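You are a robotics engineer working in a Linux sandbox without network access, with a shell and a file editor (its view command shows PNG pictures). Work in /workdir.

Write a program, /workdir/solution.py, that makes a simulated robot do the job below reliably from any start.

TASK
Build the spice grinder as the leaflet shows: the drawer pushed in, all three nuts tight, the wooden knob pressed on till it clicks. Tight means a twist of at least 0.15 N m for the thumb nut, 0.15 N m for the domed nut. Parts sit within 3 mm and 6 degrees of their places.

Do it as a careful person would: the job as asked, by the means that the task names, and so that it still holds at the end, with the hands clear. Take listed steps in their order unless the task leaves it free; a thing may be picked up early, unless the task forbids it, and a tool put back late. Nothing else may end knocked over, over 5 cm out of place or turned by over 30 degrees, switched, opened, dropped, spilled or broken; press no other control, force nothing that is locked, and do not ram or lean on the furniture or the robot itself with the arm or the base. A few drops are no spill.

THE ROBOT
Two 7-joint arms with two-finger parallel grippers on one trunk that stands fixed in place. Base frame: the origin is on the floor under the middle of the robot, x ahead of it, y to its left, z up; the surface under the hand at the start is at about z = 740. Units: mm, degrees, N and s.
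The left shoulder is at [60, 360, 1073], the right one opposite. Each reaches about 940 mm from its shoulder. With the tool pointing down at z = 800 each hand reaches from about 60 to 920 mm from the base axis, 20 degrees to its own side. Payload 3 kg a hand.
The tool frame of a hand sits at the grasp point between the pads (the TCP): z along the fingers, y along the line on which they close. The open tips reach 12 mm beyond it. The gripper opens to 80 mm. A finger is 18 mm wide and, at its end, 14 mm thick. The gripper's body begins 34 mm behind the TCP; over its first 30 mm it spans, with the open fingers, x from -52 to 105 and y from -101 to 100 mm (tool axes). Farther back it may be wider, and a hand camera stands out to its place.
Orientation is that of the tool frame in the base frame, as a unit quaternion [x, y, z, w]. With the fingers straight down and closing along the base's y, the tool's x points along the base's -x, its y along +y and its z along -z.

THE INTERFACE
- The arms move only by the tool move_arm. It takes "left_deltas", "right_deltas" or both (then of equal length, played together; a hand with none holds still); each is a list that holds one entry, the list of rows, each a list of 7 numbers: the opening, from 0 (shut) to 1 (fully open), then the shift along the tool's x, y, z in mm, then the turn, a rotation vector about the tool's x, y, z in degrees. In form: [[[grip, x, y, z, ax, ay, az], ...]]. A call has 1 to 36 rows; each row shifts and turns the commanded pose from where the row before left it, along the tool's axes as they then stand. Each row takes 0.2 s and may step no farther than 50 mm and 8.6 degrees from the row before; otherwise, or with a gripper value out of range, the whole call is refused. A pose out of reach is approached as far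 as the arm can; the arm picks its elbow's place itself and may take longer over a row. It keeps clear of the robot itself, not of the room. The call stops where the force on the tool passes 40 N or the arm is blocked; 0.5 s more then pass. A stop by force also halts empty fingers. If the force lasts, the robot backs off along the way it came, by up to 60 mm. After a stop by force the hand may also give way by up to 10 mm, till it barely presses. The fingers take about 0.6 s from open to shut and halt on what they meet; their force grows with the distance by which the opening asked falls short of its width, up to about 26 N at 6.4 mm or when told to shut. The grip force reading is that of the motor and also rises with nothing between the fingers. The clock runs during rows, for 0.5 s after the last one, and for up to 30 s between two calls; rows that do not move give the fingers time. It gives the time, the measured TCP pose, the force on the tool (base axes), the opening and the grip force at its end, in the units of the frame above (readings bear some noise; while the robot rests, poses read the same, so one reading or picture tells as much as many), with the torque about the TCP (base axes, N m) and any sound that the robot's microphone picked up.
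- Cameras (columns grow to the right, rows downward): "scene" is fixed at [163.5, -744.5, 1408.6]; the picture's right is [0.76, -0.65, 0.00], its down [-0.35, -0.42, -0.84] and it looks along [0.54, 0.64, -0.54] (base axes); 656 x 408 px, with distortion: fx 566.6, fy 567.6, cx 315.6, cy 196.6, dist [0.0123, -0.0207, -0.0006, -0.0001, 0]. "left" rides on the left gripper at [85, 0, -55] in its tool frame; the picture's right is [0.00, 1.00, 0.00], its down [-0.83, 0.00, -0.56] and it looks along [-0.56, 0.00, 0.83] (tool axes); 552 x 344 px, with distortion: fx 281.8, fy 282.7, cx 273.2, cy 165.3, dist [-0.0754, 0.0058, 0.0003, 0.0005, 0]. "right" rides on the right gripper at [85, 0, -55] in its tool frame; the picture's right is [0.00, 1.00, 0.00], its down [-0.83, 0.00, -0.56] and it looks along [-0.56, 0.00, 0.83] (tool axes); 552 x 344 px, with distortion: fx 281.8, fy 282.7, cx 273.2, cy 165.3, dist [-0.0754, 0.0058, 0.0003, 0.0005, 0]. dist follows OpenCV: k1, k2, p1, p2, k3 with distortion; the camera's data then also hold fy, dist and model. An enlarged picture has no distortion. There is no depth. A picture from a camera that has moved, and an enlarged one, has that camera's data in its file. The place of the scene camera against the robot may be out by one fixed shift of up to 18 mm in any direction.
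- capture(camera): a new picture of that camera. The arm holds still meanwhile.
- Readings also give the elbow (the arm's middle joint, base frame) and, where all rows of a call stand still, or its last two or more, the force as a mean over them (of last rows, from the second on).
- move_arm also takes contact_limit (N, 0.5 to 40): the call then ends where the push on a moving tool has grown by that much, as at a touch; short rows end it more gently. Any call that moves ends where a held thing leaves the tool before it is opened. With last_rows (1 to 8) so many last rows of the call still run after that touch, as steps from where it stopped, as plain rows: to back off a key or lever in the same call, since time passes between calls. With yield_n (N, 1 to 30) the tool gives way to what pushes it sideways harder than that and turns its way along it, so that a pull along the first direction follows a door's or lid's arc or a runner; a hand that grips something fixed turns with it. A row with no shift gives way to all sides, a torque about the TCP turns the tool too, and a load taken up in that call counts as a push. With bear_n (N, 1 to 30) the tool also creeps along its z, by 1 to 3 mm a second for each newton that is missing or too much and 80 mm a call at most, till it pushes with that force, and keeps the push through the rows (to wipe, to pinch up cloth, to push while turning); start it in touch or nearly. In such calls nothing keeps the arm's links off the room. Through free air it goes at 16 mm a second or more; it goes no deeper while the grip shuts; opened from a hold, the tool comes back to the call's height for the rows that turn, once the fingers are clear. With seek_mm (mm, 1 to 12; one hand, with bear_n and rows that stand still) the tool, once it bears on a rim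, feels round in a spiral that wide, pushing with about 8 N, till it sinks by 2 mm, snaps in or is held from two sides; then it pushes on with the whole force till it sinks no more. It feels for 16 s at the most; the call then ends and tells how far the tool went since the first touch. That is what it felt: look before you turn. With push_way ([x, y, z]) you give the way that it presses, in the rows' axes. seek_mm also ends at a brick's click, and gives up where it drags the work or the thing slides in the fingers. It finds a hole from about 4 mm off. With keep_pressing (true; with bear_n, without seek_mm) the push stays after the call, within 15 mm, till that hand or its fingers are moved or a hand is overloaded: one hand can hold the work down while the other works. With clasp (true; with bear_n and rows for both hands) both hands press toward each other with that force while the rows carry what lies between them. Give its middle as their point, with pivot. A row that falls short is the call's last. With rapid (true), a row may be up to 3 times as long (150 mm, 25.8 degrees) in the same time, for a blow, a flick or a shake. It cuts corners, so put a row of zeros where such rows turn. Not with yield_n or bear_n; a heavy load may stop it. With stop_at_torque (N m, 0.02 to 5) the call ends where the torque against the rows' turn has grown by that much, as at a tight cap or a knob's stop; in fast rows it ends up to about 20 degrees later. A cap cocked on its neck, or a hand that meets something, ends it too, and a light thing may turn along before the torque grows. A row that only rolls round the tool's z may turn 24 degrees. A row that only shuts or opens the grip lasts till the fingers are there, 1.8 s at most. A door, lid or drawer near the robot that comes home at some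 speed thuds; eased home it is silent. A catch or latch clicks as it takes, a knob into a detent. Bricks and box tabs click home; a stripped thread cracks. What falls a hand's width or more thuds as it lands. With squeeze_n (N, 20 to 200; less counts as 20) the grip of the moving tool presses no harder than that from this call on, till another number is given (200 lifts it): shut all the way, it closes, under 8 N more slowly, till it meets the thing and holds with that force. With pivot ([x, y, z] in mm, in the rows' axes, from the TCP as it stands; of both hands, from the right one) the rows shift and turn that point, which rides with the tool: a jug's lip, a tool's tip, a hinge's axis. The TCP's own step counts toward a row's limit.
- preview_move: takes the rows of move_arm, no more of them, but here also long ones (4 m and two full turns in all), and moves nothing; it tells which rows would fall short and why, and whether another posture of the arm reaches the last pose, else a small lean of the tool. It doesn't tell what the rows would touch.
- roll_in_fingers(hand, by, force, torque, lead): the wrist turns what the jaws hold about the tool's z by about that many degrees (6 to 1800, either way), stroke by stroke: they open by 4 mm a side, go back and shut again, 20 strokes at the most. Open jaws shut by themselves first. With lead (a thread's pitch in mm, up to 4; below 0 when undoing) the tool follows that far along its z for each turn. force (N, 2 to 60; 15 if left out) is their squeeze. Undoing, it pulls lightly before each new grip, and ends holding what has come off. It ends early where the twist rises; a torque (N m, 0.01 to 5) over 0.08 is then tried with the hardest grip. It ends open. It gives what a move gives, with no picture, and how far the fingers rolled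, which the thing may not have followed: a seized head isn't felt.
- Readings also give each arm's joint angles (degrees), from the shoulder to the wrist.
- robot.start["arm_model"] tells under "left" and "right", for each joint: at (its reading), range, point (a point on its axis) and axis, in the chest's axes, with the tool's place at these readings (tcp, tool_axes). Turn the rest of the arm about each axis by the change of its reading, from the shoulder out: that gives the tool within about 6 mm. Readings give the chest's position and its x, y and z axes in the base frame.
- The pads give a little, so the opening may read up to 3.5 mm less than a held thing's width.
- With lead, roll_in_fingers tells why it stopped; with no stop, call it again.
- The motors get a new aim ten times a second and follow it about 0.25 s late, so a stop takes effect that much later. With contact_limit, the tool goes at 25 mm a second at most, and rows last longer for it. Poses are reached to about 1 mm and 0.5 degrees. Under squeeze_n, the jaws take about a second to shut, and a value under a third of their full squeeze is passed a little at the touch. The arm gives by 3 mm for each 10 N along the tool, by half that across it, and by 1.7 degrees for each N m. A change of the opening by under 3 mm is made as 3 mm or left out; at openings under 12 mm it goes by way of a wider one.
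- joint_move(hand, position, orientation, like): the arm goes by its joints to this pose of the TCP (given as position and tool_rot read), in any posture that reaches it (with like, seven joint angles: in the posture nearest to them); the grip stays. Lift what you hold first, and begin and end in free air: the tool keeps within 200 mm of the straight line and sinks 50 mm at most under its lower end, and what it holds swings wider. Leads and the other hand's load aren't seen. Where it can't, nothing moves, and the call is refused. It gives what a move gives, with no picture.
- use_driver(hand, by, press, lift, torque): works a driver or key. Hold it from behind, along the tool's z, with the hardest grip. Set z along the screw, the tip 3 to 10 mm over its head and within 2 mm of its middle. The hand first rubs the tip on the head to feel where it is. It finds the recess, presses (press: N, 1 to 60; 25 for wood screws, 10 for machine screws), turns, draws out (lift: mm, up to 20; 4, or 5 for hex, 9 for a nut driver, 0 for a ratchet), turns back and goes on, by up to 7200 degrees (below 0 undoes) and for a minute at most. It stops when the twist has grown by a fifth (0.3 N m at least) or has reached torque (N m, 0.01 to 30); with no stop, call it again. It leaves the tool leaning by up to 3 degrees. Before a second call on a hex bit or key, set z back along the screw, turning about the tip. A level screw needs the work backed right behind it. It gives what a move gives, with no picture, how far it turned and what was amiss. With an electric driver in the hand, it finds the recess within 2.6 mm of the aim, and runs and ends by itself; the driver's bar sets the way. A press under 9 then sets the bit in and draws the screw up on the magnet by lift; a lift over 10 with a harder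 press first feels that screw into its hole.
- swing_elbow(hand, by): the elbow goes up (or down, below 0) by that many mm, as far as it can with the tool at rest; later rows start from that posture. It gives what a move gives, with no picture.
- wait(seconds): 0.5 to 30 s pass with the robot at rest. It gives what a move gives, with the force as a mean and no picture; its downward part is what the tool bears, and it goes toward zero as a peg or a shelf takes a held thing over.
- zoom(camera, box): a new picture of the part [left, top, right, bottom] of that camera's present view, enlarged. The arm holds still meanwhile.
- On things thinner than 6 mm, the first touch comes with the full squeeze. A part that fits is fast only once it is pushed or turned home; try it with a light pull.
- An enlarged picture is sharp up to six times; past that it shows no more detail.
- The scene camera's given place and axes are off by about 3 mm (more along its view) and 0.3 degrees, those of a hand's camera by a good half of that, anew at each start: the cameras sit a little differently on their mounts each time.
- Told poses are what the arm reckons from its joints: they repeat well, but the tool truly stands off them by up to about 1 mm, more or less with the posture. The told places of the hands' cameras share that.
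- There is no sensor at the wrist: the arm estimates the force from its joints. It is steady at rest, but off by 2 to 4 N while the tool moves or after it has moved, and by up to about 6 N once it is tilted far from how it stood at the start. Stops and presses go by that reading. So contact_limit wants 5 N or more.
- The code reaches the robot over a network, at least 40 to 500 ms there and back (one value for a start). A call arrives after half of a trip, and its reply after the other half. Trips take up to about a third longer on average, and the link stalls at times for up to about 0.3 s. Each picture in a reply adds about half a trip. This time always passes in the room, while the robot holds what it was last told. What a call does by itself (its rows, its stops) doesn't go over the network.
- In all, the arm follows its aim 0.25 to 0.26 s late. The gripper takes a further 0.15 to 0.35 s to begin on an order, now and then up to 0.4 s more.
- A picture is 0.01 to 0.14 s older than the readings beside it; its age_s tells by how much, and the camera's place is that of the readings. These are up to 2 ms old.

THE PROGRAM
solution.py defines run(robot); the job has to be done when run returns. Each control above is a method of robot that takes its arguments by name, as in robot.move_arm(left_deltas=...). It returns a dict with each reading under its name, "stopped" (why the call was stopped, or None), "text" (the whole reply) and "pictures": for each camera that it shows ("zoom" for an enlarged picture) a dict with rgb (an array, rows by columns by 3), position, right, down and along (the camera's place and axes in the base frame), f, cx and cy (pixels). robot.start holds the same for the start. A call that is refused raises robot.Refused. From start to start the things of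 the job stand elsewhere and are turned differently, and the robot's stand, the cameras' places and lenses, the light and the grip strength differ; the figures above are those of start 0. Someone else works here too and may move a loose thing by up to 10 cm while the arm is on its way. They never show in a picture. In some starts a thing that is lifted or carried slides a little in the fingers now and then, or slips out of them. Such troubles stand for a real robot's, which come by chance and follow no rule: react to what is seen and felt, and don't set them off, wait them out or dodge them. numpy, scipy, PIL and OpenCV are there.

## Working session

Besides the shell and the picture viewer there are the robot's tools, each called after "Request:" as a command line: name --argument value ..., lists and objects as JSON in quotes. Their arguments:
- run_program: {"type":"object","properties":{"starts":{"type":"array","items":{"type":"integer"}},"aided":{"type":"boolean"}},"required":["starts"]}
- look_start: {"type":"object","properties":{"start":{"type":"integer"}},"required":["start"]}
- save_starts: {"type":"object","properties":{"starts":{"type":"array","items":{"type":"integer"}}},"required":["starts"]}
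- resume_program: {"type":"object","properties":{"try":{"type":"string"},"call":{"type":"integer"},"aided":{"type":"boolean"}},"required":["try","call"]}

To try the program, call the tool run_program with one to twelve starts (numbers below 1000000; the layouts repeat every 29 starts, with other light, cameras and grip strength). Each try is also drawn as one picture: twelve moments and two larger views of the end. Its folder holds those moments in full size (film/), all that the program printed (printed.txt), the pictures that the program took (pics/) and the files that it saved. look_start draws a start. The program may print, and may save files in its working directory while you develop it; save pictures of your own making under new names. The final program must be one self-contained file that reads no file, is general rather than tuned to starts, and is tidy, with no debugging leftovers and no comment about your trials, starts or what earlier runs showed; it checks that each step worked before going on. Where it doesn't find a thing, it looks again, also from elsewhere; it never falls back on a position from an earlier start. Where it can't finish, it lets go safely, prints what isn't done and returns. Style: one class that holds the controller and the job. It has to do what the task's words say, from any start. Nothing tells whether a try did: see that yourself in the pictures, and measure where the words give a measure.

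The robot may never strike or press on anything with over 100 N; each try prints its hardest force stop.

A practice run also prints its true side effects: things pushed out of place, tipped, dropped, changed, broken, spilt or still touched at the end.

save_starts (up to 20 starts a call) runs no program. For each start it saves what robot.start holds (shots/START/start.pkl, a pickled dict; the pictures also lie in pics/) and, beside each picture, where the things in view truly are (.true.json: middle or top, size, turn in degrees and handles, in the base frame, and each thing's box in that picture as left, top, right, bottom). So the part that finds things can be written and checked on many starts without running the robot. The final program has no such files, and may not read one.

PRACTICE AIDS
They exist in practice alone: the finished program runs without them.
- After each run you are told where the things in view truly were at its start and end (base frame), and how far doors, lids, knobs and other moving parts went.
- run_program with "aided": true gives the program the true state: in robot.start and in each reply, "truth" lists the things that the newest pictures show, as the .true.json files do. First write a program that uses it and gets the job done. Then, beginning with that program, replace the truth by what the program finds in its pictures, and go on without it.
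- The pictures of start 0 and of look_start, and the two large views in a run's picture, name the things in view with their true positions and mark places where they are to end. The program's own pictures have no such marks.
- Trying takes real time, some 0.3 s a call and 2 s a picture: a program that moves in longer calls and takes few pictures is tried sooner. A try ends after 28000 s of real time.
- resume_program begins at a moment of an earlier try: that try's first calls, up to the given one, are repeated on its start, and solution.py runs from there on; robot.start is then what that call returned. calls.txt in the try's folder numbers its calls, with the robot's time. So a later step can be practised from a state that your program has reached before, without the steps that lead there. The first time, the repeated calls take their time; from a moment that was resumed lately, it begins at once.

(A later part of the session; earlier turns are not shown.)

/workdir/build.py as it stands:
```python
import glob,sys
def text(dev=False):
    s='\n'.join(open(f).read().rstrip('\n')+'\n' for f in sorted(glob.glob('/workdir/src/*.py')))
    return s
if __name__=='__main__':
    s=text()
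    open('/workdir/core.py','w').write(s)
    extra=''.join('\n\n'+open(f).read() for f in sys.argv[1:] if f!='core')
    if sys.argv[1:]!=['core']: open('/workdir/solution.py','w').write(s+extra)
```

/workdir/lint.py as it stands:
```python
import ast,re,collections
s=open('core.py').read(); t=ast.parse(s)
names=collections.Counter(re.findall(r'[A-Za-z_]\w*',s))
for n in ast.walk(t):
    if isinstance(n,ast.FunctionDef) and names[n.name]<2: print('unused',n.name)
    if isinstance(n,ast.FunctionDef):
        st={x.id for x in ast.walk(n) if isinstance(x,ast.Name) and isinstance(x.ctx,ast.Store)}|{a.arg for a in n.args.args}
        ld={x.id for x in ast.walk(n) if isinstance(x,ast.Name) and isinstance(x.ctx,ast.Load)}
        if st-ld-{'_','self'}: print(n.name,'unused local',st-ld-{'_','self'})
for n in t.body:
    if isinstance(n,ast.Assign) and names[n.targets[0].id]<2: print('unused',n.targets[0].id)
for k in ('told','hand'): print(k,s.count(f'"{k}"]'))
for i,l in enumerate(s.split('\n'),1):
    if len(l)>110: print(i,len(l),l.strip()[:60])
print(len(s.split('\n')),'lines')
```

```bash
cd /workdir && cat src/60_robot.py
```

```text
# ---------------------------------------------------------------- the robot and the job

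CAMERA_MOUNT = shift(85, 0, -55) @ turn(y=-34.21) @ turn(z=90)
STANDBY = {"left": shift(450, 520, 1160) @ DOWN, "right": shift(450, -520, 1160) @ DOWN}
# Rounds of looks over the table: x, lean, y of the left hand, y of the right hand.
SURVEYS = (
    ((480, 20, 380, -60), (690, 0, 380, -60), (690, 0, 120, -330), (480, 20, 120, -330)),
    ((420, 15, 20, -450), (740, 10, 220, -250), (740, 10, 480, -150), (420, 15, 480, 20)),
)
SIDESTEPS = ((0, 0), (-40, 25), (0, -45), (10, 45))
SEARCH_ORDER = ("leaflet", "case", "drawer", "hopper", "bridge", "rest", "crank", "ring", "knob",
                "collar", "bushing", "first thumb nut", "second thumb nut", "domed nut", "shaft")
# In the case's frame: room to work round it, to slide it, and to bring the drawer.
CASE_ROOM = block(None, 110, 102, (-30, 300))
SLIDING_ROOM = block(None, 88, 80, (-30, 300))
DRAWER_ROOM = (block(None, (-58, 80), (-222, 0), (11, 300)),
               block(None, (-115, 160), (-290, 0), (70, 300)))
# The fingers that stop the crank straddle its far end; that hand lies below the other one.
CRANK_FORK = shift(THROW + 1, 0, -3) @ turn(z=180) @ DOWN @ turn(y=-75)
UNDER_CRANK = list(itertools.product((66, 77, 88, 99), (-8, 8), range(-135, 0, 12)))
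# For each way in which the case can be pushed, how far from its middle the fingers meet it.
WALLS = {0: 62, 90: 66.3, 180: 62, 270: 58}
HIGH = TABLE_Z + 235
FARTHEST = 980
SURROUNDINGS = list(itertools.product((-18, 18), (-18, 18), (-25, 8)))
# The way of the drawer's leading corner into the case: shifts from its seat, and the drawer's turn.
DRAWER_ENTRY = ((-3, -110, 2, 5), (-3, -102, 2, 5), (-3, -100, 0, 5), (-3, -94, 0, 5),
                (1.6, -94, 0, 5), (1.6, -94, 0, 2.5), (1.6, -94, 0, 0), (0.5, -86, 0, 0))
PECKS = ((0, 0), (1.5, 0), (-1.5, 0), (0, 1.3), (0, -1.3), (3, 0), (-3, 0))


class GrinderBuilder:
    """Drives both arms and builds the grinder. A step that fails raises RuntimeError."""

    def __init__(self, robot):
        self.robot = robot
        self.reading = dict(robot.start)
        self.arms = {hand: arm_model(robot.start, hand) for hand in HANDS}
        self.opening = dict.fromkeys(HANDS, 80.0)
        self.lens = {}
        self.camera_fix = {}
        self.table_colour = {}
        self.loose = {}
        self.fitted = {}
        self.load = None
        self.clicked = False
        self.righted = False
        self.lenient = False
        self.misses = 0
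        self.flats = 0.0
        self.wanted = None
        self.approach = None
        self.mishaps = []
        self.headroom = 0
        self.reserve = 0

    # ------------------------------------------------------------ moving

    def call(self, control, **arguments):
        reply = getattr(self.robot, control)(**arguments)
        self.reading.update(reply)
        self.clicked |= bool(re.search("heard:.*(snap|click)", reply["text"]))
        return reply

    def tool(self, hand):
        pose = shift(*self.reading[hand + "_position"])
        pose[:3, :3] = Rotation.from_quat(self.reading[hand + "_tool_rot"]).as_matrix()
        return pose

    def gap(self, hand):
        return self.reading[hand + "_finger_gap"]

    def rows(self, hand, poses):
        steps = [inv(a) @ b for a, b in zip([self.tool(hand)] + poses, poses)]
        return [[self.opening[hand] / 80, *map(float, step[:3, 3]), *map(float, rotation_of(step))]
                for step in steps]

    def follow(self, hand, poses, **options):
        """Move through poses; tells whether the hand got there without a stop."""
        while poses:
            poses = between(self.tool(hand), poses[0], 48)[:-1] + poses
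            chunk, poses = poses[:36], poses[36:]
            reply = self.call("move_arm", **{hand + "_deltas": [self.rows(hand, chunk)]}, **options)
            if self.carried(hand) and not self.opening[hand]:
                self.check_grip(reply["stopped"])
            allowed = 4 if "out of reach" in reply["text"] else np.inf if options else 12
            if reply["stopped"] or norm((self.tool(hand) - chunk[-1])[:3, 3]) > allowed:
                return False
        return True

    def move(self, hand, pose, step=40.0, **options):
        return self.follow(hand, between(self.tool(hand), pose, step), **options)

    def stay(self, hand, rows=1, **options):
        return self.follow(hand, [self.tool(hand)] * rows, **options)

    def set_opening(self, hand, opening):
        self.opening[hand] = float(opening)
        self.stay(hand)

    def settle(self, hand, pose):
        """Repeat a short move until the measured pose is the one asked for."""
        for _ in range(4):
            error = inv(self.tool(hand)) @ pose
            if max(norm(error[:2, 3]), abs(error[2, 3]) / 2, norm(rotation_of(error))) < 0.55:
                break
            if not self.move(hand, pose):
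                raise RuntimeError(f"the {hand} hand does not get where it should")

    def withdraw(self, hand, distance):
        self.move(hand, self.tool(hand) @ shift(z=-distance), step=15)

    # ------------------------------------------------------------ where things are

    def pose_of(self, name):
        if self.load and self.load["name"] == name:
            return self.tool(self.load["hand"]) @ inv(self.load["grasp"])
        return self.pose_of("case") @ self.fitted[name] if name in self.fitted else self.loose[name]

    def names(self, *without):
        return [name for name in [*self.loose, *self.fitted] if name not in without]

    def body(self, name):
        """A thing's solids in its own frame; the case's include what has been fitted to it."""
        parts = self.fitted.items() if name == "case" else ()
        return SOLIDS[name] + [s for part, pose in parts for s in placed(SOLIDS[part], pose)]

    def solids(self, *without):
        return [s for name in self.names(*without) for s in placed(SOLIDS[name], self.pose_of(name))]

    def points(self, *without):
        """Points to keep clear of. No hand gets under the fitted crank, as hands come from above."""
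        points = [carry(self.pose_of(name), cloud(name)) for name in self.names(*without)]
        if "crank" in self.fitted and "crank" not in without:
            points.append(carry(self.pose_of("crank"), UNDER_CRANK))
        return np.vstack(points)

    def obstacles(self):
        return self.points(self.load and self.load["name"]) if self.loose else np.zeros((0, 3))

    def carried(self, hand):
        """The solids of what a hand holds, in its tool frame."""
        if self.load and self.load["hand"] == hand:
            return placed(SOLIDS[self.load["name"]], inv(self.load["grasp"]))
        return []

    # ------------------------------------------------------------ paths

    def courses(self, hand, goal, floor, margin):
        """Ways over the table to above the goal, the best first. A load is kept low."""
        start, load = self.tool(hand), self.carried(hand)
        solids = PALM + finger_solids(self.gap(hand) if load else 80)
        shape = np.vstack([surface_points(s, 14) for s in solids] + [surface_points(s, 6) for s in load])
        heights = height_map(self.obstacles(), margin)
        first, last = at_height(start, 0), at_height(goal, 0)
        vias = [[(560, np.clip((start[1, 3] + goal[1, 3]) / 2, -350, 350), 0)], []]
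        if load:
            vias += [[carry(turn(z=angle), (radius, 0, 0)) + place[:3, 3]] for angle in range(0, 360, 45)
                     for radius, place in ((150, last), (170, (first + last) / 2))]
        else:
            floor = max(floor, min(start[2, 3], goal[2, 3]))
        options = []
        for via, long_way in itertools.product(vias, (False, True)):
            poses = [first] + between(first, last, 20 if load else 30, long_way, via)
            needed = np.maximum(clear_heights(heights, shape, poses), floor)
            needed = ndimage.maximum_filter1d(needed, 3)
            needed = ndimage.grey_closing(needed, 5) if load else np.minimum(
                np.maximum.accumulate(needed), np.maximum.accumulate(needed[::-1])[::-1])
            risk = len(poses) + (needed - needed.min()).sum() / 30 + 99 * long_way
            if load:
                places = np.array(poses)[:, :3, 3]
                over_case = np.abs(carry(inv(self.loose["case"]), places)[:, :2]).max(axis=1) < 75
                near_edge = (places[:, 0] < 390) | (np.abs(places[:, 1]) > 480)
                risk += 6 * np.count_nonzero(over_case | near_edge)
            options.append((risk, [at_height(pose, z) for pose, z in zip(poses, needed)]))
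        return [course for _, course in sorted(options, key=lambda option: option[0])]

    def route(self, hand, goal, floor):
        """A path up, across and down to the goal that is in reach and clear of things.

        Failing a roomy one, it may pass close by things, through the wrist's stretched posture,
        and at last below the floor that was asked for.
        """
        start, load, points = self.tool(hand), self.carried(hand), self.obstacles()
        closing = PALM + finger_solids(self.gap(hand) if load else self.opening[hand])
        for roomy, least in dict.fromkeys([(True, floor), (False, floor), (False, 0)]):
            courses = self.courses(hand, goal, least, 14 if roomy else 4)
            for extra, course in itertools.product((0, 40, 90), courses):
                stops = [raised(pose, extra + self.headroom * roomy) for pose in course]
                stops[0] = at_height(start, max(start[2, 3], stops[0][2, 3]))
                stops[-1] = at_height(goal, max(goal[2, 3], stops[-1][2, 3]))
                legs = [between(a, b, 25 if load else 45) for a, b in zip([start] + stops, stops + [goal])
                        if not np.allclose(a, b, atol=0.01)]
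                path = [pose for leg in legs for pose in leg] or [goal]
                if (self.arm_follows(hand, np.array([start, *path]), points, roomy)
                        and clearances(closing, between(stops[-1], goal, 15), points).min() > 1):
                    return path
        raise RuntimeError(f"there is no free path for the {hand} hand")

    def arm_follows(self, hand, path, points, roomy):
        """Whether an arm can follow a path from its first pose, and keep its forearm off things."""
        joints, room = solve_arm(self.arms[hand], path)
        away = norm(path[:, :2, 3] - path[0, :2, 3], axis=1) > 1
        away[-1] = True
        jumps = np.diff(joints[1:] if roomy else joints[1:, 4] + joints[1:, 6], axis=0)
        if room[away].min() <= 1 or np.abs(jumps).max(initial=0) >= 60:
            return False
        things, table = forearm_clearance(self.arms[hand], joints, points)
        wanted = np.min([things[end] + 0.3 * norm(path[:, :2, 3] - path[end, :2, 3], axis=1)
                         for end in (0, -1)], axis=0)
        return np.minimum(things - roomy * np.clip(wanted - 4, 0, 40), table)[away].min() > 0

    def travel(self, hand, goal, floor=HIGH):
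        """Go by a free path. Where the elbow sinks aside on the way, it is raised again."""
        path = self.route(hand, goal, floor)
        for first in range(0, len(path), 8):
            if not self.follow(hand, path[first:first + 8]):
                self.headroom += 50
                raise RuntimeError(f"the {hand} hand was stopped on its way")
            elbow = self.drift(hand)[0]
            if norm(elbow) > 80 and elbow[2] < -3:
                self.call("swing_elbow", hand=hand, by=float(2 - elbow[2]))

    def drift(self, hand):
        """How far the elbow and the joints are from the posture that the plans reckon with."""
        joints = solve_arm(self.arms[hand], [self.tool(hand)])[0]
        elbow = arm_posture(self.arms[hand], joints)[2][3, 0]
        return self.reading[hand + "_elbow"] - elbow, self.reading[hand + "_joint angles"] - joints[0]

    def contorted(self, hand):
        elbow, joints = self.drift(hand)
        return norm(elbow) > 110 or np.abs(joints).max() > 80

    def stand_by(self, *hands):
        """Take hands out of the way, and give their arms their easy posture back."""
        for hand in hands:
            pose = STANDBY[hand]
            if norm(self.tool(hand)[:3, 3] - pose[:3, 3]) > 20:
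                self.travel(hand, pose)
            if self.contorted(hand):
                self.straighten(hand)

    def escape(self, hand):
        """Bring back a hand that has no ordinary way left: up and in, then by its joints."""
        for inward in (0, 40, 80):
            tool = self.tool(hand)
            if tool[2, 3] < HIGH + 60:
                home = (self.arms[hand]["point"][0] - tool[:3, 3]) * (1, 1, 0)
                self.move(hand, shift(*inward * home / norm(home)) @ at_height(tool, HIGH + 90), step=20)
        place, points = self.tool(hand)[:3, 3], self.obstacles()
        near = points[norm(points[:, :2] - place[:2], axis=1) < 300]
        if place[2] > min(HIGH + 30, near[:, 2].max(initial=TABLE_Z + 40) + 90):
            self.straighten(hand)

    def straighten(self, hand):
        pose = STANDBY[hand]
        self.call("joint_move", hand=hand, position=pose[:3, 3].tolist(),
                  orientation=Rotation.from_matrix(pose[:3, :3]).as_quat().tolist(),
                  like=solve_arm(self.arms[hand], [pose])[0][0].tolist())

    def make_way(self, hand, *idle):
        """Get ready to work with one hand."""
        self.stand_by(*[other for other in idle if other != hand])
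        if self.contorted(hand):
            self.stand_by(hand)

    def strain(self, hand, poses, opening, points, twist=0):
        """How awkward each tool pose is to get into along the tool; infinite where it can't be."""
        poses, fingers, costs = np.array(poses), finger_solids(opening), np.full(len(poses), np.inf)
        good = np.flatnonzero((lowest(fingers, poses) > 0.8) & (lowest(PALM, poses) > 3.5))
        if len(good):
            changes = [np.eye(4), shift(z=-45)] + [turn(z=twist * k / 2) for k in (-2, -1, 1, 2) if twist]
            joints, room = solve_arm(self.arms[hand], np.vstack([poses[good] @ change for change in changes]))
            room = room.reshape(-1, len(good)).min(axis=0)
            good, joints, room = good[room > 4], joints[:len(good)][room > 4], room[room > 4]
        if len(good):
            poses = poses[good]
            things, table = forearm_clearance(self.arms[hand], joints, points)
            bulk = np.min([clearances(swept(PALM, 45), poses, points), lowest(PALM, poses),
                           things - self.reserve, table], axis=0)
            tips = clearances(swept(fingers, 45), poses, points)
            cost = (np.maximum(0, 15 - bulk) ** 2 / 12 + np.maximum(0, 8 - tips) ** 2 / 6
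                    + np.maximum(0, 25 - room) / 3 + np.maximum(0, 45 - things) / 8
                    + [abs(heading_of(p)) / 90 for p in poses])
            for failed in [pose for owner, pose in self.mishaps if owner == hand]:
< truncated lines 287-297 >
...      options = []
            for hand, side in zip(HANDS, (pose[1, 3], -pose[1, 3])):
                for opening in {way["opening"] for way in ways} if side > -190 else ():
                    alike = [w for w in ways if (w["opening"], w["cost"] // step) == (opening, level)]
                    tools = [pose @ way["taken"] for way in alike]
                    costs = self.strain(hand, tools, opening, points) if tools else ()
                    options += [(cost + way["cost"] - min(side, 100) / 40, hand, way)
                                for cost, way in zip(costs, alike) if cost < np.inf]
            yield level * step, sorted(options, key=lambda option: option[0])[:16]

    def plan(self, name, goals, purpose):
        """The best hand, hold and goal for taking a part to one of the goals, or None."""
        if not goals or self.covered(name):
            return None
        pose, points = self.pose_of(name), self.points(name)
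        known, twist = {}, 50 * ((name, purpose) == ("crank", "fit"))
        changes = [np.eye(4)] + [shift(x=85)] * ((name, purpose) == ("drawer", "fit"))
        best, choice, least = np.inf, None, min(extra for _, extra in goals)
        for level, options in self.takers(name, holds(name, pose, purpose)):
            for cost, hand, way in options:
                if cost + least + 1 >= best:
                    break
                targets = [goal @ way["grasp"] for goal, _ in goals]
                drops = np.clip(1.5 - lowest(finger_solids(0), targets), 0, 6) * is_tipped(pose)
                targets = [raised(target, drop) for target, drop in zip(targets, drops)]
                keys = [(hand, *np.round(target[:3], 2).flat) for target in targets]
                fresh = [k for k, key in enumerate(keys) if key not in known]
                if fresh:
                    costs = sum(self.strain(hand, [targets[k] @ change for k in fresh],
                                            way["width"] + 9, points, twist) for change in changes)
                    known.update(zip([keys[k] for k in fresh], costs))
                for (goal, extra), key, target, drop in zip(goals, keys, targets, drops):
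                    swing = abs(wrap(heading_of(target) - heading_of(pose @ way["taken"])))
                    total = cost + extra + known[key] + swing / 120 + drop
                    if total < best:
                        best, choice = total, (hand, way, goal)
            if best < level + least + 6:
                break
        return choice

    # ------------------------------------------------------------ seeing

    def view_of(self, hand, picture):
        tool = self.tool(hand)
        return dict(rgb=np.ascontiguousarray(picture["rgb"], np.uint8),
                    camera=tool @ self.camera_fix.get(hand, CAMERA_MOUNT), tool=tool, hand=hand,
                    fx=picture["f"], fy=picture.get("fy", picture["f"]), cx=picture["cx"],
                    cy=picture["cy"], dist=picture.get("dist", [0.0] * 5),
                    table=self.table_colour.get(hand), tints=TINTS if self.lenient else (),
                    hands=placed(finger_solids(self.gap(hand)), tool))

    def look(self, hand, around=None):
        """A view from a hand's camera; enlarged round some points, if they are given."""
        if around is None:
            self.lens[hand] = self.call("capture", camera=hand)["pictures"][hand]
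            return self.view_of(hand, self.lens[hand])
        whole = self.view_of(hand, self.lens[hand])
        size = np.array(whole["rgb"].shape[1::-1])
        pixels = np.clip(project(whole, around)[0], 0, size)
        half = size / 2 * np.clip(((np.ptp(pixels, axis=0) + 36) / size).max(), 1 / 5, 1)
        middle = np.clip((pixels.min(axis=0) + pixels.max(axis=0)) / 2, half, size - half)
        box = [int(value) for value in (*(middle - half), *(middle + half))]
        return self.view_of(hand, self.call("zoom", camera=hand, box=box)["pictures"]["zoom"])

    def look_at(self, hand, name):
        return self.look(hand, carry(self.pose_of(name), cloud(name)))

    def calibrate(self, views):
        """Find how each camera truly sits, from the open fingers in its views."""
        for hand in HANDS:
            own = [view for view in views if view["hand"] == hand]
            in_tool = [dict(view, camera=CAMERA_MOUNT, hands=[]) for view in own]
            offset, found = fit_pose(OPEN_PADS, np.eye(4), in_tool, [], (3, 3, 3, 0.01, 0.01, 0.01), 9)
            if found < 0.4:
                raise RuntimeError(f"the {hand} camera does not show its fingers")
            self.camera_fix[hand], self.table_colour[hand] = inv(offset) @ CAMERA_MOUNT, table_colour(own)
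            for view in own:
                view.update(camera=view["tool"] @ self.camera_fix[hand], table=self.table_colour[hand])

    def sweep(self, stations):
        """Views of the table from both hands, from other places after each search in vain."""
        views, aside = [], shift(*SIDESTEPS[self.misses % len(SIDESTEPS)])
        for number, (x, lean, *sides) in enumerate(stations):
            goals = {hand: shift(x, y, 1020) @ aside @ DOWN @ turn(y=lean) for hand, y in zip(HANDS, sides)}
            if number == 0:
                for hand in sorted(HANDS, key=lambda h: -abs(goals[h][1, 3])):
                    self.travel(hand, goals[hand], floor=1020)
            else:
                rows = {hand: self.rows(hand, between(self.tool(hand), goals[hand])) for hand in HANDS}
                count = max(map(len, rows.values())) + 1
                self.call("move_arm", **{
                    hand + "_deltas": [own + [own[0][:1] + [0.0] * 6] * (count - len(own))]
                    for hand, own in rows.items()})
            for hand in HANDS:
                views.append(self.look(hand))
                views[-1]["hands"] += placed(self.carried(hand), self.tool(hand))
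        return views

    def match(self, name, pose, views, known):
        """A thing's pose refined from a guess, and how well the views bear it out."""
        solids, spread = self.body(name), (3, 3, 1, 0.5, 0.5, 10 if is_tipped(pose) else 4)
        if name == "crank":
            spread = (3, 3, 3, 3, 3, 4)
        pose, edges = fit_pose(solids, pose, views, known, spread, 8)
        colours = colour_share(solids, pose, views, known)
        return grounded(name, pose), (2 * edges + colours) * (min(edges, colours) > 0.27)

    def search(self, name, views, known, wall, ways):
        """Poses in separate places on the table where a thing seems to lie, the likeliest first."""
        allowed = GRID[..., 0] < (wall - 70 if name == "leaflet" else min(wall - 20, FARTHEST))
        layer, options, poses = layer_maker(views, known), [], []
        count = 12 if name == "leaflet" else 6 if self.lenient else 3
        for lie, yaws in ways:
            for score, guess in candidates(layer, self.body(name), lie, yaws, allowed, count):
                pose, likeness = self.match(name, guess, views, known) if score > 0.27 else (None, 0)
                options += [(score + likeness, pose)] if likeness else []
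        for _, pose in sorted(options, key=lambda option: -option[0]):
            if all(norm((pose - other)[:2, 3]) > 40 for other in poses):
                poses.append(pose)
        return poses[:3]

    def inspect(self, name):
        """Look closely from two sides at a part that may lie any way; tells whether it is there."""
        points = carry(self.loose[name], cloud(name))
        middle = (points.min(axis=0) + points.max(axis=0)) / 2
        hand, others, views = HANDS[int(middle[1] < 0)], self.solids(name), []
        poses = [shift(*middle[:2], HIGH) @ turn(z=heading) @ DOWN @ shift(x=ahead)
                 for heading in range(-60, 61, 30) for ahead in (40, 150)]
        poses = [pose for pose, room in zip(poses, solve_arm(self.arms[hand], poses)[1])
                 if room > 8 and not hidden(middle[None], (pose @ CAMERA_MOUNT)[:3, 3], others)[0]]
        if not poses:
            return True
        self.make_way(hand, *HANDS)
        around = middle + (points - middle) * (1 + 40 / np.ptp(points, axis=0).max())
        for pose in (poses[0], poses[-1]):
            self.travel(hand, pose)
            views.append(self.look(hand, around))
        pose = self.likeliest_lie(name, views, middle) if may_tip(name) else self.loose[name]
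        for spread in ((3, 3, 1, 1, 1, 4), (1, 1, 2, 5, 5, 2)):
            pose = fit_pose(SOLIDS[name], pose, views, others, spread, 8)[0]
        self.loose[name] = grounded(name, pose)
        return any(self.measure(name, [view], (2, 2, 1, 1, 1, 2), 6) is not None for view in views)

    def review(self, name):
        """Make sure how a part lies; if it is gone from its place, search for it."""
        if not self.inspect(name):
            del self.loose[name]
            self.survey()

    def likeliest_lie(self, name, views, middle):
        """Try every way in which a part may lie near a place, against each view by itself."""
        solids, others, options = SOLIDS[name], self.solids(name), []
        layer, near = layer_maker(views, others), norm(GRID - middle[:2], axis=-1) < 30
        ways, along = lies(name), np.degrees(np.arctan2(*self.loose[name][1::-1, 0]))
        if not is_round(name):
            ways = [(lie, (along, along + 180)) for lie, _ in ways]
        for lie, yaw in [(lie, yaw) for lie, yaws in ways for yaw in yaws]:
            (_, pose), tally = candidates(layer, solids, lie, [yaw], near, 1)[0], 0.0
            for view in views:
                pose = fit_pose(solids, pose, [view], others, (3, 3, 0.5, 1, 1, 8), 8)[0]
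                tally += edge_tally(placed(solids, pose), view, others)
            options.append((tally, pose))
        return max(options, key=lambda option: option[0])[1]

    def survey(self):
        """Find everything that lies on the table, from further places where need be."""
        missing = [name for name in SEARCH_ORDER if name not in self.fitted
                   and not (self.load and self.load["name"] == name)]
        views, known = [], []
        for stations in SURVEYS:
            any_way = bool(self.loose)
            views += self.sweep(stations)
            if len(self.camera_fix) < len(HANDS):
                self.calibrate(views)
            wall = wall_distance(views)
            for name in [name for name in missing if name in self.loose]:
                guess = grounded(name, self.loose[name])
                pose, likeness = self.match(name, guess, views, self.solids(name, *self.fitted))
                if likeness:
                    self.loose[name] = pose
                    known += placed(self.body(name), pose)
                    missing.remove(name)
            for name in list(missing):
                for pose in self.search(name, views, known, wall, lies(name)[:None if any_way else 1]):
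                    self.loose[name] = self.facing(pose, views) if name == "case" else pose
                    if not (any_way and name in SEATS) or self.inspect(name):
                        known += placed(self.body(name), self.loose[name])
                        missing.remove(name)
                        break
                    del self.loose[name]
            if not missing:
                break
        if "crank" in self.fitted:
            self.find_crank(views)
        self.misses = self.misses + 1 if missing else 0
        if missing and missing == [name for name in SEATS if name not in self.fitted][:1] != ["drawer"]:
            self.search_seat(missing[0])
        elif missing:
            raise RuntimeError("not found: " + ", ".join(missing))

    def facing(self, case, views):
        """The case's pose, turned so that its opening is on the side where it shows dark."""
        if "drawer" in self.fitted:
            return case @ turn(z=180 * (case[:2, 0] @ self.loose["case"][:2, 0] < 0))
        face = np.array([(x, -58.3, z) for x in range(-35, 36, 5) for z in range(20, 52, 5)])
        closed = [dict(solid, holes=()) for solid in placed(SOLIDS["case"], case)]
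        for stations in (SURVEYS[1], None):
            darkness = [colour_votes(views, "black", points, closed).sum()
                        - colour_votes(views, "dark wood", points, closed).sum()
                        for points in (carry(case, face), carry(case @ turn(z=180), face))]
            if abs(darkness[0] - darkness[1]) > 0.4 * len(face) or stations is None:
                return case @ turn(z=180 * np.argmax(darkness))
            views = views + self.sweep(stations)

    def measure(self, name, views, spread, reach, guesses=(), axes=np.eye(4), least=0.33, enough=0.62):
        """The pose of a part near one of the guesses, or None if it is not seen.

        At least a share of its edges must be found; once enough are, further guesses are left untried.
        """
        others, pose, edges = self.solids(name), None, -1.0
        for guess in guesses or [self.pose_of(name)]:
            fit = fit_pose(SOLIDS[name], guess, views, others, spread, reach, axes)
            if fit[1] > edges + 0.02:
                pose, edges = fit
            if edges > enough:
                break
        colours = colour_share(SOLIDS[name], pose, views, others)
        return pose if edges > least and edges + colours > least + 0.37 else None

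    def relocate(self, name, view):
        """Measure a part on the table anew; it may lie flat or be propped up."""
        spread = (3, 3, 0.8, 0.3, 0.3, 5 if is_tipped(self.loose[name]) else 2)
        if name == "crank":
            spread = (3, 3, 2, 4, 4, 2)
        guesses = [shift(x, y) @ self.loose[name] for x, y in itertools.product((0, -8, 8), repeat=2)]
        pose = self.measure(name, [view], spread, 7, guesses, enough=0.5)
        if pose is None:
            raise RuntimeError(f"the {name} is not where it was")
        self.loose[name] = grounded(name, pose)

    def check_grip(self, stopped):
        self.load["stops"] += "passed its limit" in str(stopped)
        if "left the tool" in str(stopped) or self.gap(self.load["hand"]) < self.load["width"] / 2:
            name, self.load = self.load["name"], None
            if name != "case":
                del self.loose[name]
            raise RuntimeError(f"the {name} slipped out of the fingers")

    def check_load(self):
        """Measure how the part lies in the fingers; tells whether it is still held well."""
        hand, name = self.load["hand"], self.load["name"]
        view, tool = self.look_at(hand, name), self.tool(hand)
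        guesses = [tool @ shift(z=slide) @ inv(self.load["grasp"]) for slide in (0, 6, 12, -6)]
        pose = self.measure(name, [view], (2, 0.2, 2, 0.7, 4, 0.7), 7, guesses, tool, least=0.41)
        if pose is not None:
            self.load["grasp"] = inv(pose) @ tool
        return pose is not None and abs(self.gap(hand) - self.load["width"]) < 3
```

```bash
cd /workdir && cat src/25_holds.py src/20_parts.py; cat dry4.py; cat t67.py
```

```text
# In the case's frame: where each part belongs, and the height at which its underside
# first meets what it goes on.
SEATS = {
    "drawer": (shift(0, -22.3, 14.5), None),
    "ring": (shift(z=70.5), 82),
    "shaft": (shift(z=70), 93),
    "hopper": (shift(z=82), 93),
    "bridge": (shift(z=124), 147),
    "first thumb nut": (shift(60, 0, 132), 147),
    "second thumb nut": (shift(-60, 0, 132), 147),
    "bushing": (shift(z=126), 173),
    "collar": (shift(z=141), 173),
    "crank": (shift(z=150), 173),
    "domed nut": (shift(z=160), 173),
    "knob": (shift(THROW, 0, 158), 174),
}
# How far some parts stay above their seats until they are screwed or pressed home.
PROUD = {"bridge": 3, "first thumb nut": 6, "second thumb nut": 6, "domed nut": 6, "knob": 3}
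# The parts that go on another part than the case, and the point on it to aim for.
GUIDES = {
    "bushing": ("shaft", (0, 0, 90)), "collar": ("shaft", (0, 0, 90)),
    "crank": ("shaft", (0, 0, 90)), "domed nut": ("shaft", (0, 0, 100)),
    "knob": ("crank", (THROW, 0, 24.7)),
}

# Round parts: the height of the grasp point on the axis, the width there, and the
# height of the middle of the band that is gripped.
ROUND_HOLDS = {
    "ring": (25.5, 51.5, 16.5), "shaft": (75, 11, 55), "first thumb nut": (15, 23, 9.4),
    "second thumb nut": (15, 23, 9.4), "bushing": (20, 25.5, 10.5), "collar": (14, 39, 4.5),
    "domed nut": (15, 24.5, 9.2), "knob": (29, 29, 26.5),
}
# The tilts at which round parts come to rest on the table, the usual one first, each with
# how much further over a part may be let go and still settle there.
NUT_TILTS = {0: 22, 48: 14, 90: 15, 180: 0}
TILTS = {
    "ring": {0: 30, 63: 39, 90: 0, 180: 0}, "shaft": {0: 8, 96: 0}, "hopper": {0: 30, 68: 32, 180: 0},
    "first thumb nut": NUT_TILTS, "second thumb nut": NUT_TILTS,
    "bushing": {0: 22, 56: 12, 90: 13, 180: 0}, "collar": {0: 40, 90: 0},
    "domed nut": {0: 20, 42: 16, 84: 14, 180: 0}, "knob": {80: 30, 0: 12, 133: 0, 180: 0},
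}
# As (tilt, roll): how the crank comes to rest, and how it may be let go to fall flat.
CRANK_LIES = ((0, 0), (2, 90), (2, -90), (-9, 180))
CRANK_RELEASES = [(sign * tilt, sign * roll) for tilt, roll in ((0, 20), (0, 40), (45, 0), (60, 0))
                  for sign in (1, -1)]
# Parts that line up with jaws which come rolled to one side: the greatest roll, the depth
# along the fingers that it turns about, and by how much each degree lifts and widens the hold.
ROLLS = {
    "case": (24, 0, -0.4, 0.17), "drawer": (12, 4, 0, 0),
    "bridge": (12, 12, -0.03, 0), "crank": (6, 12, 0.4, 0),
}


def is_tipped(pose):
    return tilt_of(pose) > 30


def is_round(name):
    return name in TILTS


def may_tip(name):
    return is_round(name) or name == "crank"


def basic_holds(name, tipped):
    """Grasps in a part's frame, as (tool pose, width, whether it serves for fitting)."""
    around, both_ways = range(0, 360, 15), (0, 180)
    if name in ROUND_HOLDS:
        height, width, _ = ROUND_HOLDS[name]
        return [(shift(z=height) @ turn(z=a) @ DOWN, width, True) for a in around]
    if name == "hopper":
        return [(turn(z=a) @ shift(0, 42.8, 36.5) @ turn(x=-30.5) @ turn(z=b) @ DOWN, 3.6, True)
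                for a in around for b in both_ways]
    if name == "case":
        return [(shift(0, y, 83.3) @ turn(z=a) @ DOWN, 42.8, True)
                for y in (-40.7, 40.7) for a in both_ways]
    if name == "drawer":
        sides = [(shift(x, y, 36) @ turn(z=a) @ DOWN, 5, (y, a) == (-22, 90))
                 for x in (-38.8, 38.8) for y in (-22, 40) for a in (90, -90)]
        ends = [(shift(0, y, z) @ turn(z=a) @ DOWN, width, False)
                for y, z, width in ((-40, 46, 8), (59.5, 36, 5)) for a in both_ways]
        return sides + ends
    if name == "bridge":
        return [(shift(x, 0, 14.3) @ turn(z=a) @ DOWN, 27.5, abs(x) == 29)
                for x in (-29, 29, 0) for a in both_ways]
    if tipped:
        ends = [(shift(x, 0, 1) @ turn(z=a), width, False)
                for x, width in ((0, 22), (THROW + 2, 15.5)) for a in both_ways]
        return ends + [(shift(THROW, 0, 20.5) @ turn(x=roll) @ turn(z=a), 8.4, False)
                       for roll in (-90, 90) for a in (-90, 90)]
    arm = [(shift(x, 0, 13.7) @ turn(z=a) @ DOWN, 15.5 if x else 22, x == 0)
           for x in (0, 24, 46, 68) for a in both_ways]
    return arm + [(shift(THROW, 0, 25) @ turn(z=a) @ DOWN, 8.4, False) for a in around[::2]]


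def holds(name, pose, purpose):
    """The ways to take a part as it lies, in order to "fit", "move" or merely "fetch" it."""
    tipped, ways = is_tipped(pose), []
    if tipped and is_round(name) and purpose != "fit":
        spin = np.degrees(np.arctan2(-pose[2, 1], -pose[2, 0]))
        across = holds_across(name, round(tilt_of(pose)), round(pose[2, 3], 1), purpose == "move")
        ways += [dict(way, taken=turn(z=spin) @ way["taken"]) for way in across]
    if purpose != "fetch" and not (tipped and (purpose == "fit" or name in ROUND_HOLDS)):
        lie = turn(z=-yaw_of(pose)) @ shift(*-pose[:2, 3]) @ pose if tilt_of(pose) > 3 else on_table(0, 0)
        ways += holds_as_it_lies(name, tuple(lie.round(4).flat), purpose == "fit")
    return ways


def fits_round(name, grasp, opening):
    """Whether an open hand has room for a part."""
    return min(clearances(PALM, [grasp], cloud(name)) - 3,
               clearances(finger_solids(opening), [grasp], cloud(name))) > 0


@functools.cache
def holds_as_it_lies(name, lie, for_fitting):
    """The basic holds, and ones that lean away from them to reach farther."""
    pose, tips = np.reshape(lie, (4, 4)), finger_solids(0)
    tipped = is_tipped(pose)
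    pitches = (0,) if for_fitting else range(-50, 51, 10)
    limit, pivot, lift, widening = (0, 0, 0, 0) if for_fitting or is_round(name) else ROLLS[name]
    found = []
    for (basic, width, fits), pitch, roll in itertools.product(
            basic_holds(name, tipped), pitches, range(-limit, limit + 1, 6)):
        grasp, width = basic @ turn(y=pitch), width + widening * abs(roll)
        opening = min(80, width + (9 if name == "case" else 17))
        if for_fitting and not fits or tipped and (pose @ grasp)[2, 2] > -0.6:
            continue
        upright, leaning = lowest(tips, [pose @ basic, pose @ grasp])
        grasp = inv(pose) @ raised(pose @ grasp, max(0, (1.8 if tipped else upright) - leaning))
        taken = raised(grasp, lift * abs(roll)) @ shift(z=pivot) @ turn(x=roll) @ shift(z=-pivot)
        if fits_round(name, taken, opening):
            found.append(dict(grasp=grasp, taken=taken, width=width, opening=opening,
                              least=max(width - 4, width / 2),
                              cost=abs(pitch) / 5 + abs(roll) + 4 * (not fits)))
    return found


@functools.cache
def holds_across(name, tilt, height, square):
    """Holds on a round part that is tipped about its y.

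    Square ones span a diameter, and can stand the part up by leaning the other way. In any
    other the part may shift as the jaws shut, so those serve only to bring it nearer.
    """
    pose, found = shift(z=height) @ turn(y=tilt), []
    band = shift(*carry(pose, (0, 0, ROUND_HOLDS[name][2] if name in ROUND_HOLDS else 1)))
    headings = (0, 180) if square else range(0, 360, 30)
    for heading, lean in itertools.product(headings, range(-50, 51, 10)):
        tool = band @ turn(z=heading) @ DOWN @ turn(y=lean) @ shift(z=-4)
        grasp = inv(pose) @ raised(tool, max(0, 1.8 - lowest(finger_solids(0), [tool])[0]))
        x, y, z = carry(inv(grasp), cloud(name)).T
        span = y[(np.abs(x) < 9) & (z < 12)]
        grasp, width = grasp @ shift(y=(span.min() + span.max()) / 2), round(np.ptp(span)) - 0.5
        if width < 66 and fits_round(name, grasp, min(80, width + 17)):
            found += [dict(grasp=grasp, taken=turn(z=spin) @ grasp, width=width, opening=min(80, width + 17),
                           least=width - 4 if square else 6, cost=abs(lean) / 5)
                      for spin in (range(0, 360, 30) if tilt > 173 and square else (0,))]
    return found


def better_lies(name, pose):
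    """Poses in which to let go of a part, so that it settles more nearly upright than it lies."""
    if name == "crank":
        return [resting(name, *lie) for lie in CRANK_RELEASES]
    tilts = {rest + share * leeway for rest, leeway in TILTS[name].items() for share in (0, 0.5, 1)
             if rest < tilt_of(pose) - 20}
    return [resting(name, tilt) for tilt in tilts]


def settled(name, pose):
    """How a part that is let go in a pose comes to lie; a round one is tipped about its y."""
    if tilt_of(pose) < 1:
        return pose
    if name == "crank":
        return on_table(*carry(pose, (THROW / 2, 0, 0))[:2], yaw_of(pose)) @ shift(-THROW / 2)
    rest = max(tilt for tilt in TILTS[name] if tilt < tilt_of(pose) + 8)
    lie = pose @ turn(y=rest - tilt_of(pose))
    return raised(lie, TABLE_Z - carry(lie, cloud(name))[:, 2].min() if rest else TABLE_Z - lie[2, 3])


def resting(name, tilt, roll=0):
    """The pose of a part that lies with its middle over the origin, tipped about its y and x."""
    lie = turn(y=tilt) @ turn(x=roll)
    x, y, z = carry(lie, cloud(name)).T
    return shift(-(x.min() + x.max()) / 2, -(y.min() + y.max()) / 2, -z.min()) @ lie


def grounded(name, pose):
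    """A measured pose made level, and set on the table, where it nearly is so."""
    pose = levelled(pose) if tilt_of(pose) < 3 else pose
    bottom = carry(pose, cloud(name))[:, 2].min() if tilt_of(pose) > 1 else pose[2, 3]
    return raised(pose, TABLE_Z - bottom) if bottom < TABLE_Z + 3.5 else pose


def lies(name):
    """The ways in which a thing may lie at the origin, the usual first, each with its turns."""
    if name == "leaflet":
        return [(np.eye(4), range(-114, -65, 3))]
    if is_round(name):
        step = 8 if name == "shaft" else 20
        return [(resting(name, tilt), range(0, 360 if tilt % 180 else 1, step)) for tilt in TILTS[name]]
    if name == "crank":
        return [(resting(name, *lie), range(0, 360, 8)) for lie in CRANK_LIES]
    heights = (10, 0) if name == "bridge" else (0,)
    return [(shift(z=z), range(0, 180 if name in ("bridge", "rest") else 360, 8)) for z in heights]


@functools.cache
def cloud(name):
    """Points all over a part, to keep clear of."""
    spacing = {"leaflet": 10, "case": 6, "drawer": 5}.get(name, 3.5)
    return np.vstack([surface_points(solid, spacing) for solid in SOLIDS[name]])


# ---------------------------------------------------------------- the parts

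THROW = 89.0  # from the shaft to the pin of the crank
POST = [(3, 82), (3, 131), (2.85, 131), (2.85, 146), (2.0, 147)]
THUMB_NUT = [turned("brass", [(6.75, 0), (6.75, 4.4), (11.8, 4.4), (11.8, 14)], [bore(3.2, 0, 14)])]

SOLIDS = {
    "case": [
        block("black", 74, 66, (2, 14)),
        block("dark wood", 62, 58, (14, 72),
              [block(None, 42.3, (-58, 46), (14, 56.5)), bore(21.3, 70, 72)]),
        block("dark wood", 72, 62, (72, 82), [bore(21.3, 72, 82)]),
        turned("steel", POST, frame=shift(60)),
        turned("steel", POST, frame=shift(-60)),
    ],
    "drawer": [
        block("pale wood", 41.5, (-36, 62), (0, 38), [block(None, 36, (-36, 57), (4, 38))]),
        block("dark wood", 45, (-44, -36), (0, 45)),
        turned("brass", [(4, 44), (4, 53), (8.7, 53), (8.7, 60), (6, 63.5)],
               frame=shift(z=22) @ turn(x=90)),
    ],
    "ring": [
        turned("black", [(19.5, 0), (20, 0.5), (20, 11), (25.25, 11), (26, 11.75), (26, 21.5)],
               [turned(None, [(13.25, 0), (13.25, 11.25), (17.7, 21.5)])]),
    ],
    "shaft": [
        turned("steel", [(12.5, 0), (12.5, 11.5), (5.88, 31.5), (5.88, 80), (4.8, 80), (4.8, 88),
                         (2.85, 89), (2.85, 102), (2.0, 103)]),
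    ],
    "hopper": [
        turned("copper", [(30.75, 0), (30.75, 10.75), (48, 42.5)],
               [turned(None, [(26, 0), (26, 11.5), (44.25, 42.5)])]),
    ],
    "bridge": [
        block("black", 70, 14, (0, 8), [bore(9.5, 0, 8), bore(3.5, 0, 8, 60), bore(3.5, 0, 8, -60)]),
    ],
    "first thumb nut": THUMB_NUT,
    "second thumb nut": THUMB_NUT,
    "bushing": [
        turned("grey", [(8.5, 0), (9, 0.5), (9, 6), (13, 6), (13, 14.5), (12.5, 15)],
               [turned(None, [(6.2, 0), (6.2, 14.5), (6.7, 15)])]),
    ],
    "collar": [
        turned("grey", [(19.9, 0), (19.9, 8.2), (19.4, 9)], [turned(None, [(6.2, 0), (6.2, 8), (7.2, 9)])]),
    ],
    "crank": [
        block("red", 12, 11.1, (0, 8.8), [block(None, 4.45, 4.45, (0, 8.8))]),
        block("red", (11.5, 99.2), 8, (0, 8.25)),
        turned("steel", [(4, 8.25), (4, 23.7), (3, 24.7)], frame=shift(THROW)),
    ],
    "domed nut": [
        turned("black", [(8, 0), (8, 4.5), (13, 4.5), (13, 14), (10.3, 17.3), (4, 18.8)], [bore(3.2, 0, 14)]),
    ],
    "knob": [turned("pale wood", [(11, 0), (11, 15.8), (15, 22.5), (15, 30.8), (9.1, 37)])],
    "rest": [
        block("pale wood", (31, 42), 52, (0, 10)),
        block("pale wood", (-42, -31), 52, (0, 10)),
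        block("pale wood", 31, 7, (0, 4)),
    ],
    "leaflet": [block("paper", 210, (0, 2), (0, 305), frame=shift(y=-96) @ turn(x=-30))],
}


def finger_solids(gap):
    fingers = []
    for frame in (shift(y=gap / 2), turn(z=180) @ shift(y=gap / 2)):
        fingers += [block(None, 9, (0, 14), (-9, 12), frame=frame),
                    block(None, 10, (0, 20), (-18, -9), frame=frame),
                    block(None, 11, (0, 27), (-34, -18), frame=frame)]
    return fingers


PALM = [
    block(None, 19, 101, (-55, -34)),
    block(None, 30, 101, (-103, -55)),
    block(None, (-52, -26), 20, (-83, -47)),
    block(None, (70, 110), 15, (-88, -49)),
    block(None, (30, 72), 10, (-105, -62)),
    block(None, 22, (0, 95), (-150, -103)),
    turned(None, [(50, -270), (50, -103)]),
]

# The outline of an open finger's pad, as the hand's camera sees it.
PAD_OUTLINE = np.array([
    [(8.2, 54.0, 10.5), (8.2, 39.9, 10.0)], [(8.2, 49.8, 9.7), (8.2, 49.9, -4.3)],
    [(8.2, 55.0, 9.8), (8.2, 55.1, -4.4)], [(7.2, 48.9, -4.9), (-8.8, 48.9, -4.8)],
    [(-9.8, 48.8, -4.8), (-9.8, 41.2, -4.6)], [(-9.8, 40.7, -3.7), (-9.8, 40.7, 1.6)]])
OPEN_PADS = [wire(np.vstack([PAD_OUTLINE, PAD_OUTLINE * (1, -1, 1)]))]
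# moved / dropped parts, whole step. usage: dry4.py seed names(comma or all) reps layouts...
from dry import *
import copy
def trial(st,seed,names,reps):
    rng=np.random.default_rng(seed*100+st); b=Dry(st,truth(st)); tot=bad=0
    for label,step in b.steps():
        if label in SEATS and (names=='all' or label in names.split(',')):
            for kind in (('moved','dropped') if names=='all' else ('dropped',))*reps:
                c=copy.copy(b); c.__dict__={k:(copy.deepcopy(v) if k!='robot' else v) for k,v in b.__dict__.items()}; c.notes=[]
                P=c.loose[label]; pts=c.points(label)
                for _ in range(200):
                    a=rng.uniform(0,360)
                    if kind=='moved': Q=shift(*carry(turn(z=a),(rng.uniform(30,100),0,0)))@P; Q=grounded(label,raised(Q,-10)) if label=='bridge' else Q
                    else:
                        f=rng.uniform(0,1)**2; mid=c.loose['case'][:2,3]*(1-f)+P[:2,3]*f+rng.normal(0,60,2)
                        L=lies(label); Q=on_table(*mid,a)@L[rng.integers(len(L)) if may_tip(label) else -1][0]
                    own=carry(Q,cloud(label))
                    if 370<own[:,0].min() and own[:,0].max()<930 and np.abs(own[:,1]).max()<560 and cKDTree(pts[pts[:,2]<TABLE_Z+100,:2]).query(own[:,:2])[0].min()>5: break
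                else: continue
                c.loose[label]=Q; t=time.time(); tot+=1
                try: dict(c.steps())[label](); res='ok'
                except RuntimeError as e:
                    res='FAIL '+str(e); c.mishaps+=[c.approach] if c.approach else []
                    for k in range(2):
                        try: c.recover(); dict(c.steps())[label](); res+=' (retry ok)'; break
                        except RuntimeError as e2: res+=' / '+str(e2); c.mishaps+=[c.approach] if c.approach else []
                    else: bad+=1
                    pickle.dump((st,label,Q,dict(b.loose),dict(b.fitted)),open(f'/tmp/fail_{st}_{seed}_{label[:6].strip()}_{tot}.pkl','wb'))
                if res!='ok' or names!='all':
                    print(' ',st,tot,label,kind,Q[:2,3].round(),f"t{tilt_of(Q):.0f} case",b.loose['case'][:2,3].round(),round(yaw_of(b.loose['case'])),res,f'{time.time()-t:.0f}s',*c.notes,flush=True)
        if names!='all' and label==names.split(',')[-1]: break
        step()
    print(st,'bad',bad,'of',tot,flush=True)
for st in sys.argv[4:]: trial(int(st),int(sys.argv[1]),sys.argv[2],int(sys.argv[3]))
from dry import *
st,label,Q,loose,fitted=pickle.load(open(sys.argv[1],'rb'))
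b=Dry(st,loose); b.survey(); b.fitted=fitted; b.loose[label]=Q
b.stand_by(*HANDS)
_r=b.route
def route(hand,goal,floor):
    try: return _r(hand,goal,floor)
    except RuntimeError:
        start=b.tool(hand); print('ROUTE',hand,show(start),heading_and_lean(start),'->',show(goal),heading_and_lean(goal),floor,b.load and b.load['name'])
        pts=b.obstacles()
        for roomy in (True,False):
            for course in b.courses(hand,goal,floor,14 if roomy else 4)[:4]:
                j,room=solve_arm(b.arms[hand],np.array([start]+course+[goal])); th,tb=forearm_clearance(b.arms[hand],j,pts)
                print(roomy,len(course),'room',room.round().astype(int).tolist(),'\n  fore',th.round().astype(int).tolist(),'\n  z',[round(p[2,3]) for p in course],'jump',np.abs(np.diff(j,axis=0)).max(axis=0).round())
        raise
b.route=route
try: dict(b.steps())[label]()
except RuntimeError as e: print(e)
print(b.notes)
```

```bash
cd /workdir && pkill -f dry4; python build.py && python lint.py; wc -l solution.py; cp solution.py clean_v8.py; grep -n "truth\|open(\|pickle" solution.py | head; sed -n 1,40p solution.py
```

```text
unused __init__
told 0
hand 13
2446 lines
2445 solution.py
"""Build the spice grinder of the leaflet with two arms and their hand cameras.

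Every part is a few blocks and turned shapes. The same models serve to find a
part by its colours, to measure its pose by its edges, and to keep the hands
clear of it. Poses are 4 x 4 matrices; lengths are in mm, angles in degrees.
"""

import contextlib
import functools
import itertools
import re

import cv2
import numpy as np
from numpy.linalg import inv, norm
from scipy import ndimage
from scipy.spatial import cKDTree
from scipy.spatial.transform import Rotation

TABLE_Z = 740.0
UP = np.array([0.0, 0.0, 1.0])
HANDS = ("left", "right")
ROUNDING = 0.28  # how far inside its corner a box's rounded edge shows


# ---------------------------------------------------------------- poses

def shift(x=0.0, y=0.0, z=0.0):
    pose = np.eye(4)
    pose[:3, 3] = x, y, z
    return pose


def turn(x=0.0, y=0.0, z=0.0):
    """The pose turned by a rotation vector."""
    pose = np.eye(4)
    pose[:3, :3] = Rotation.from_rotvec([x, y, z], degrees=True).as_matrix()
    return pose
```

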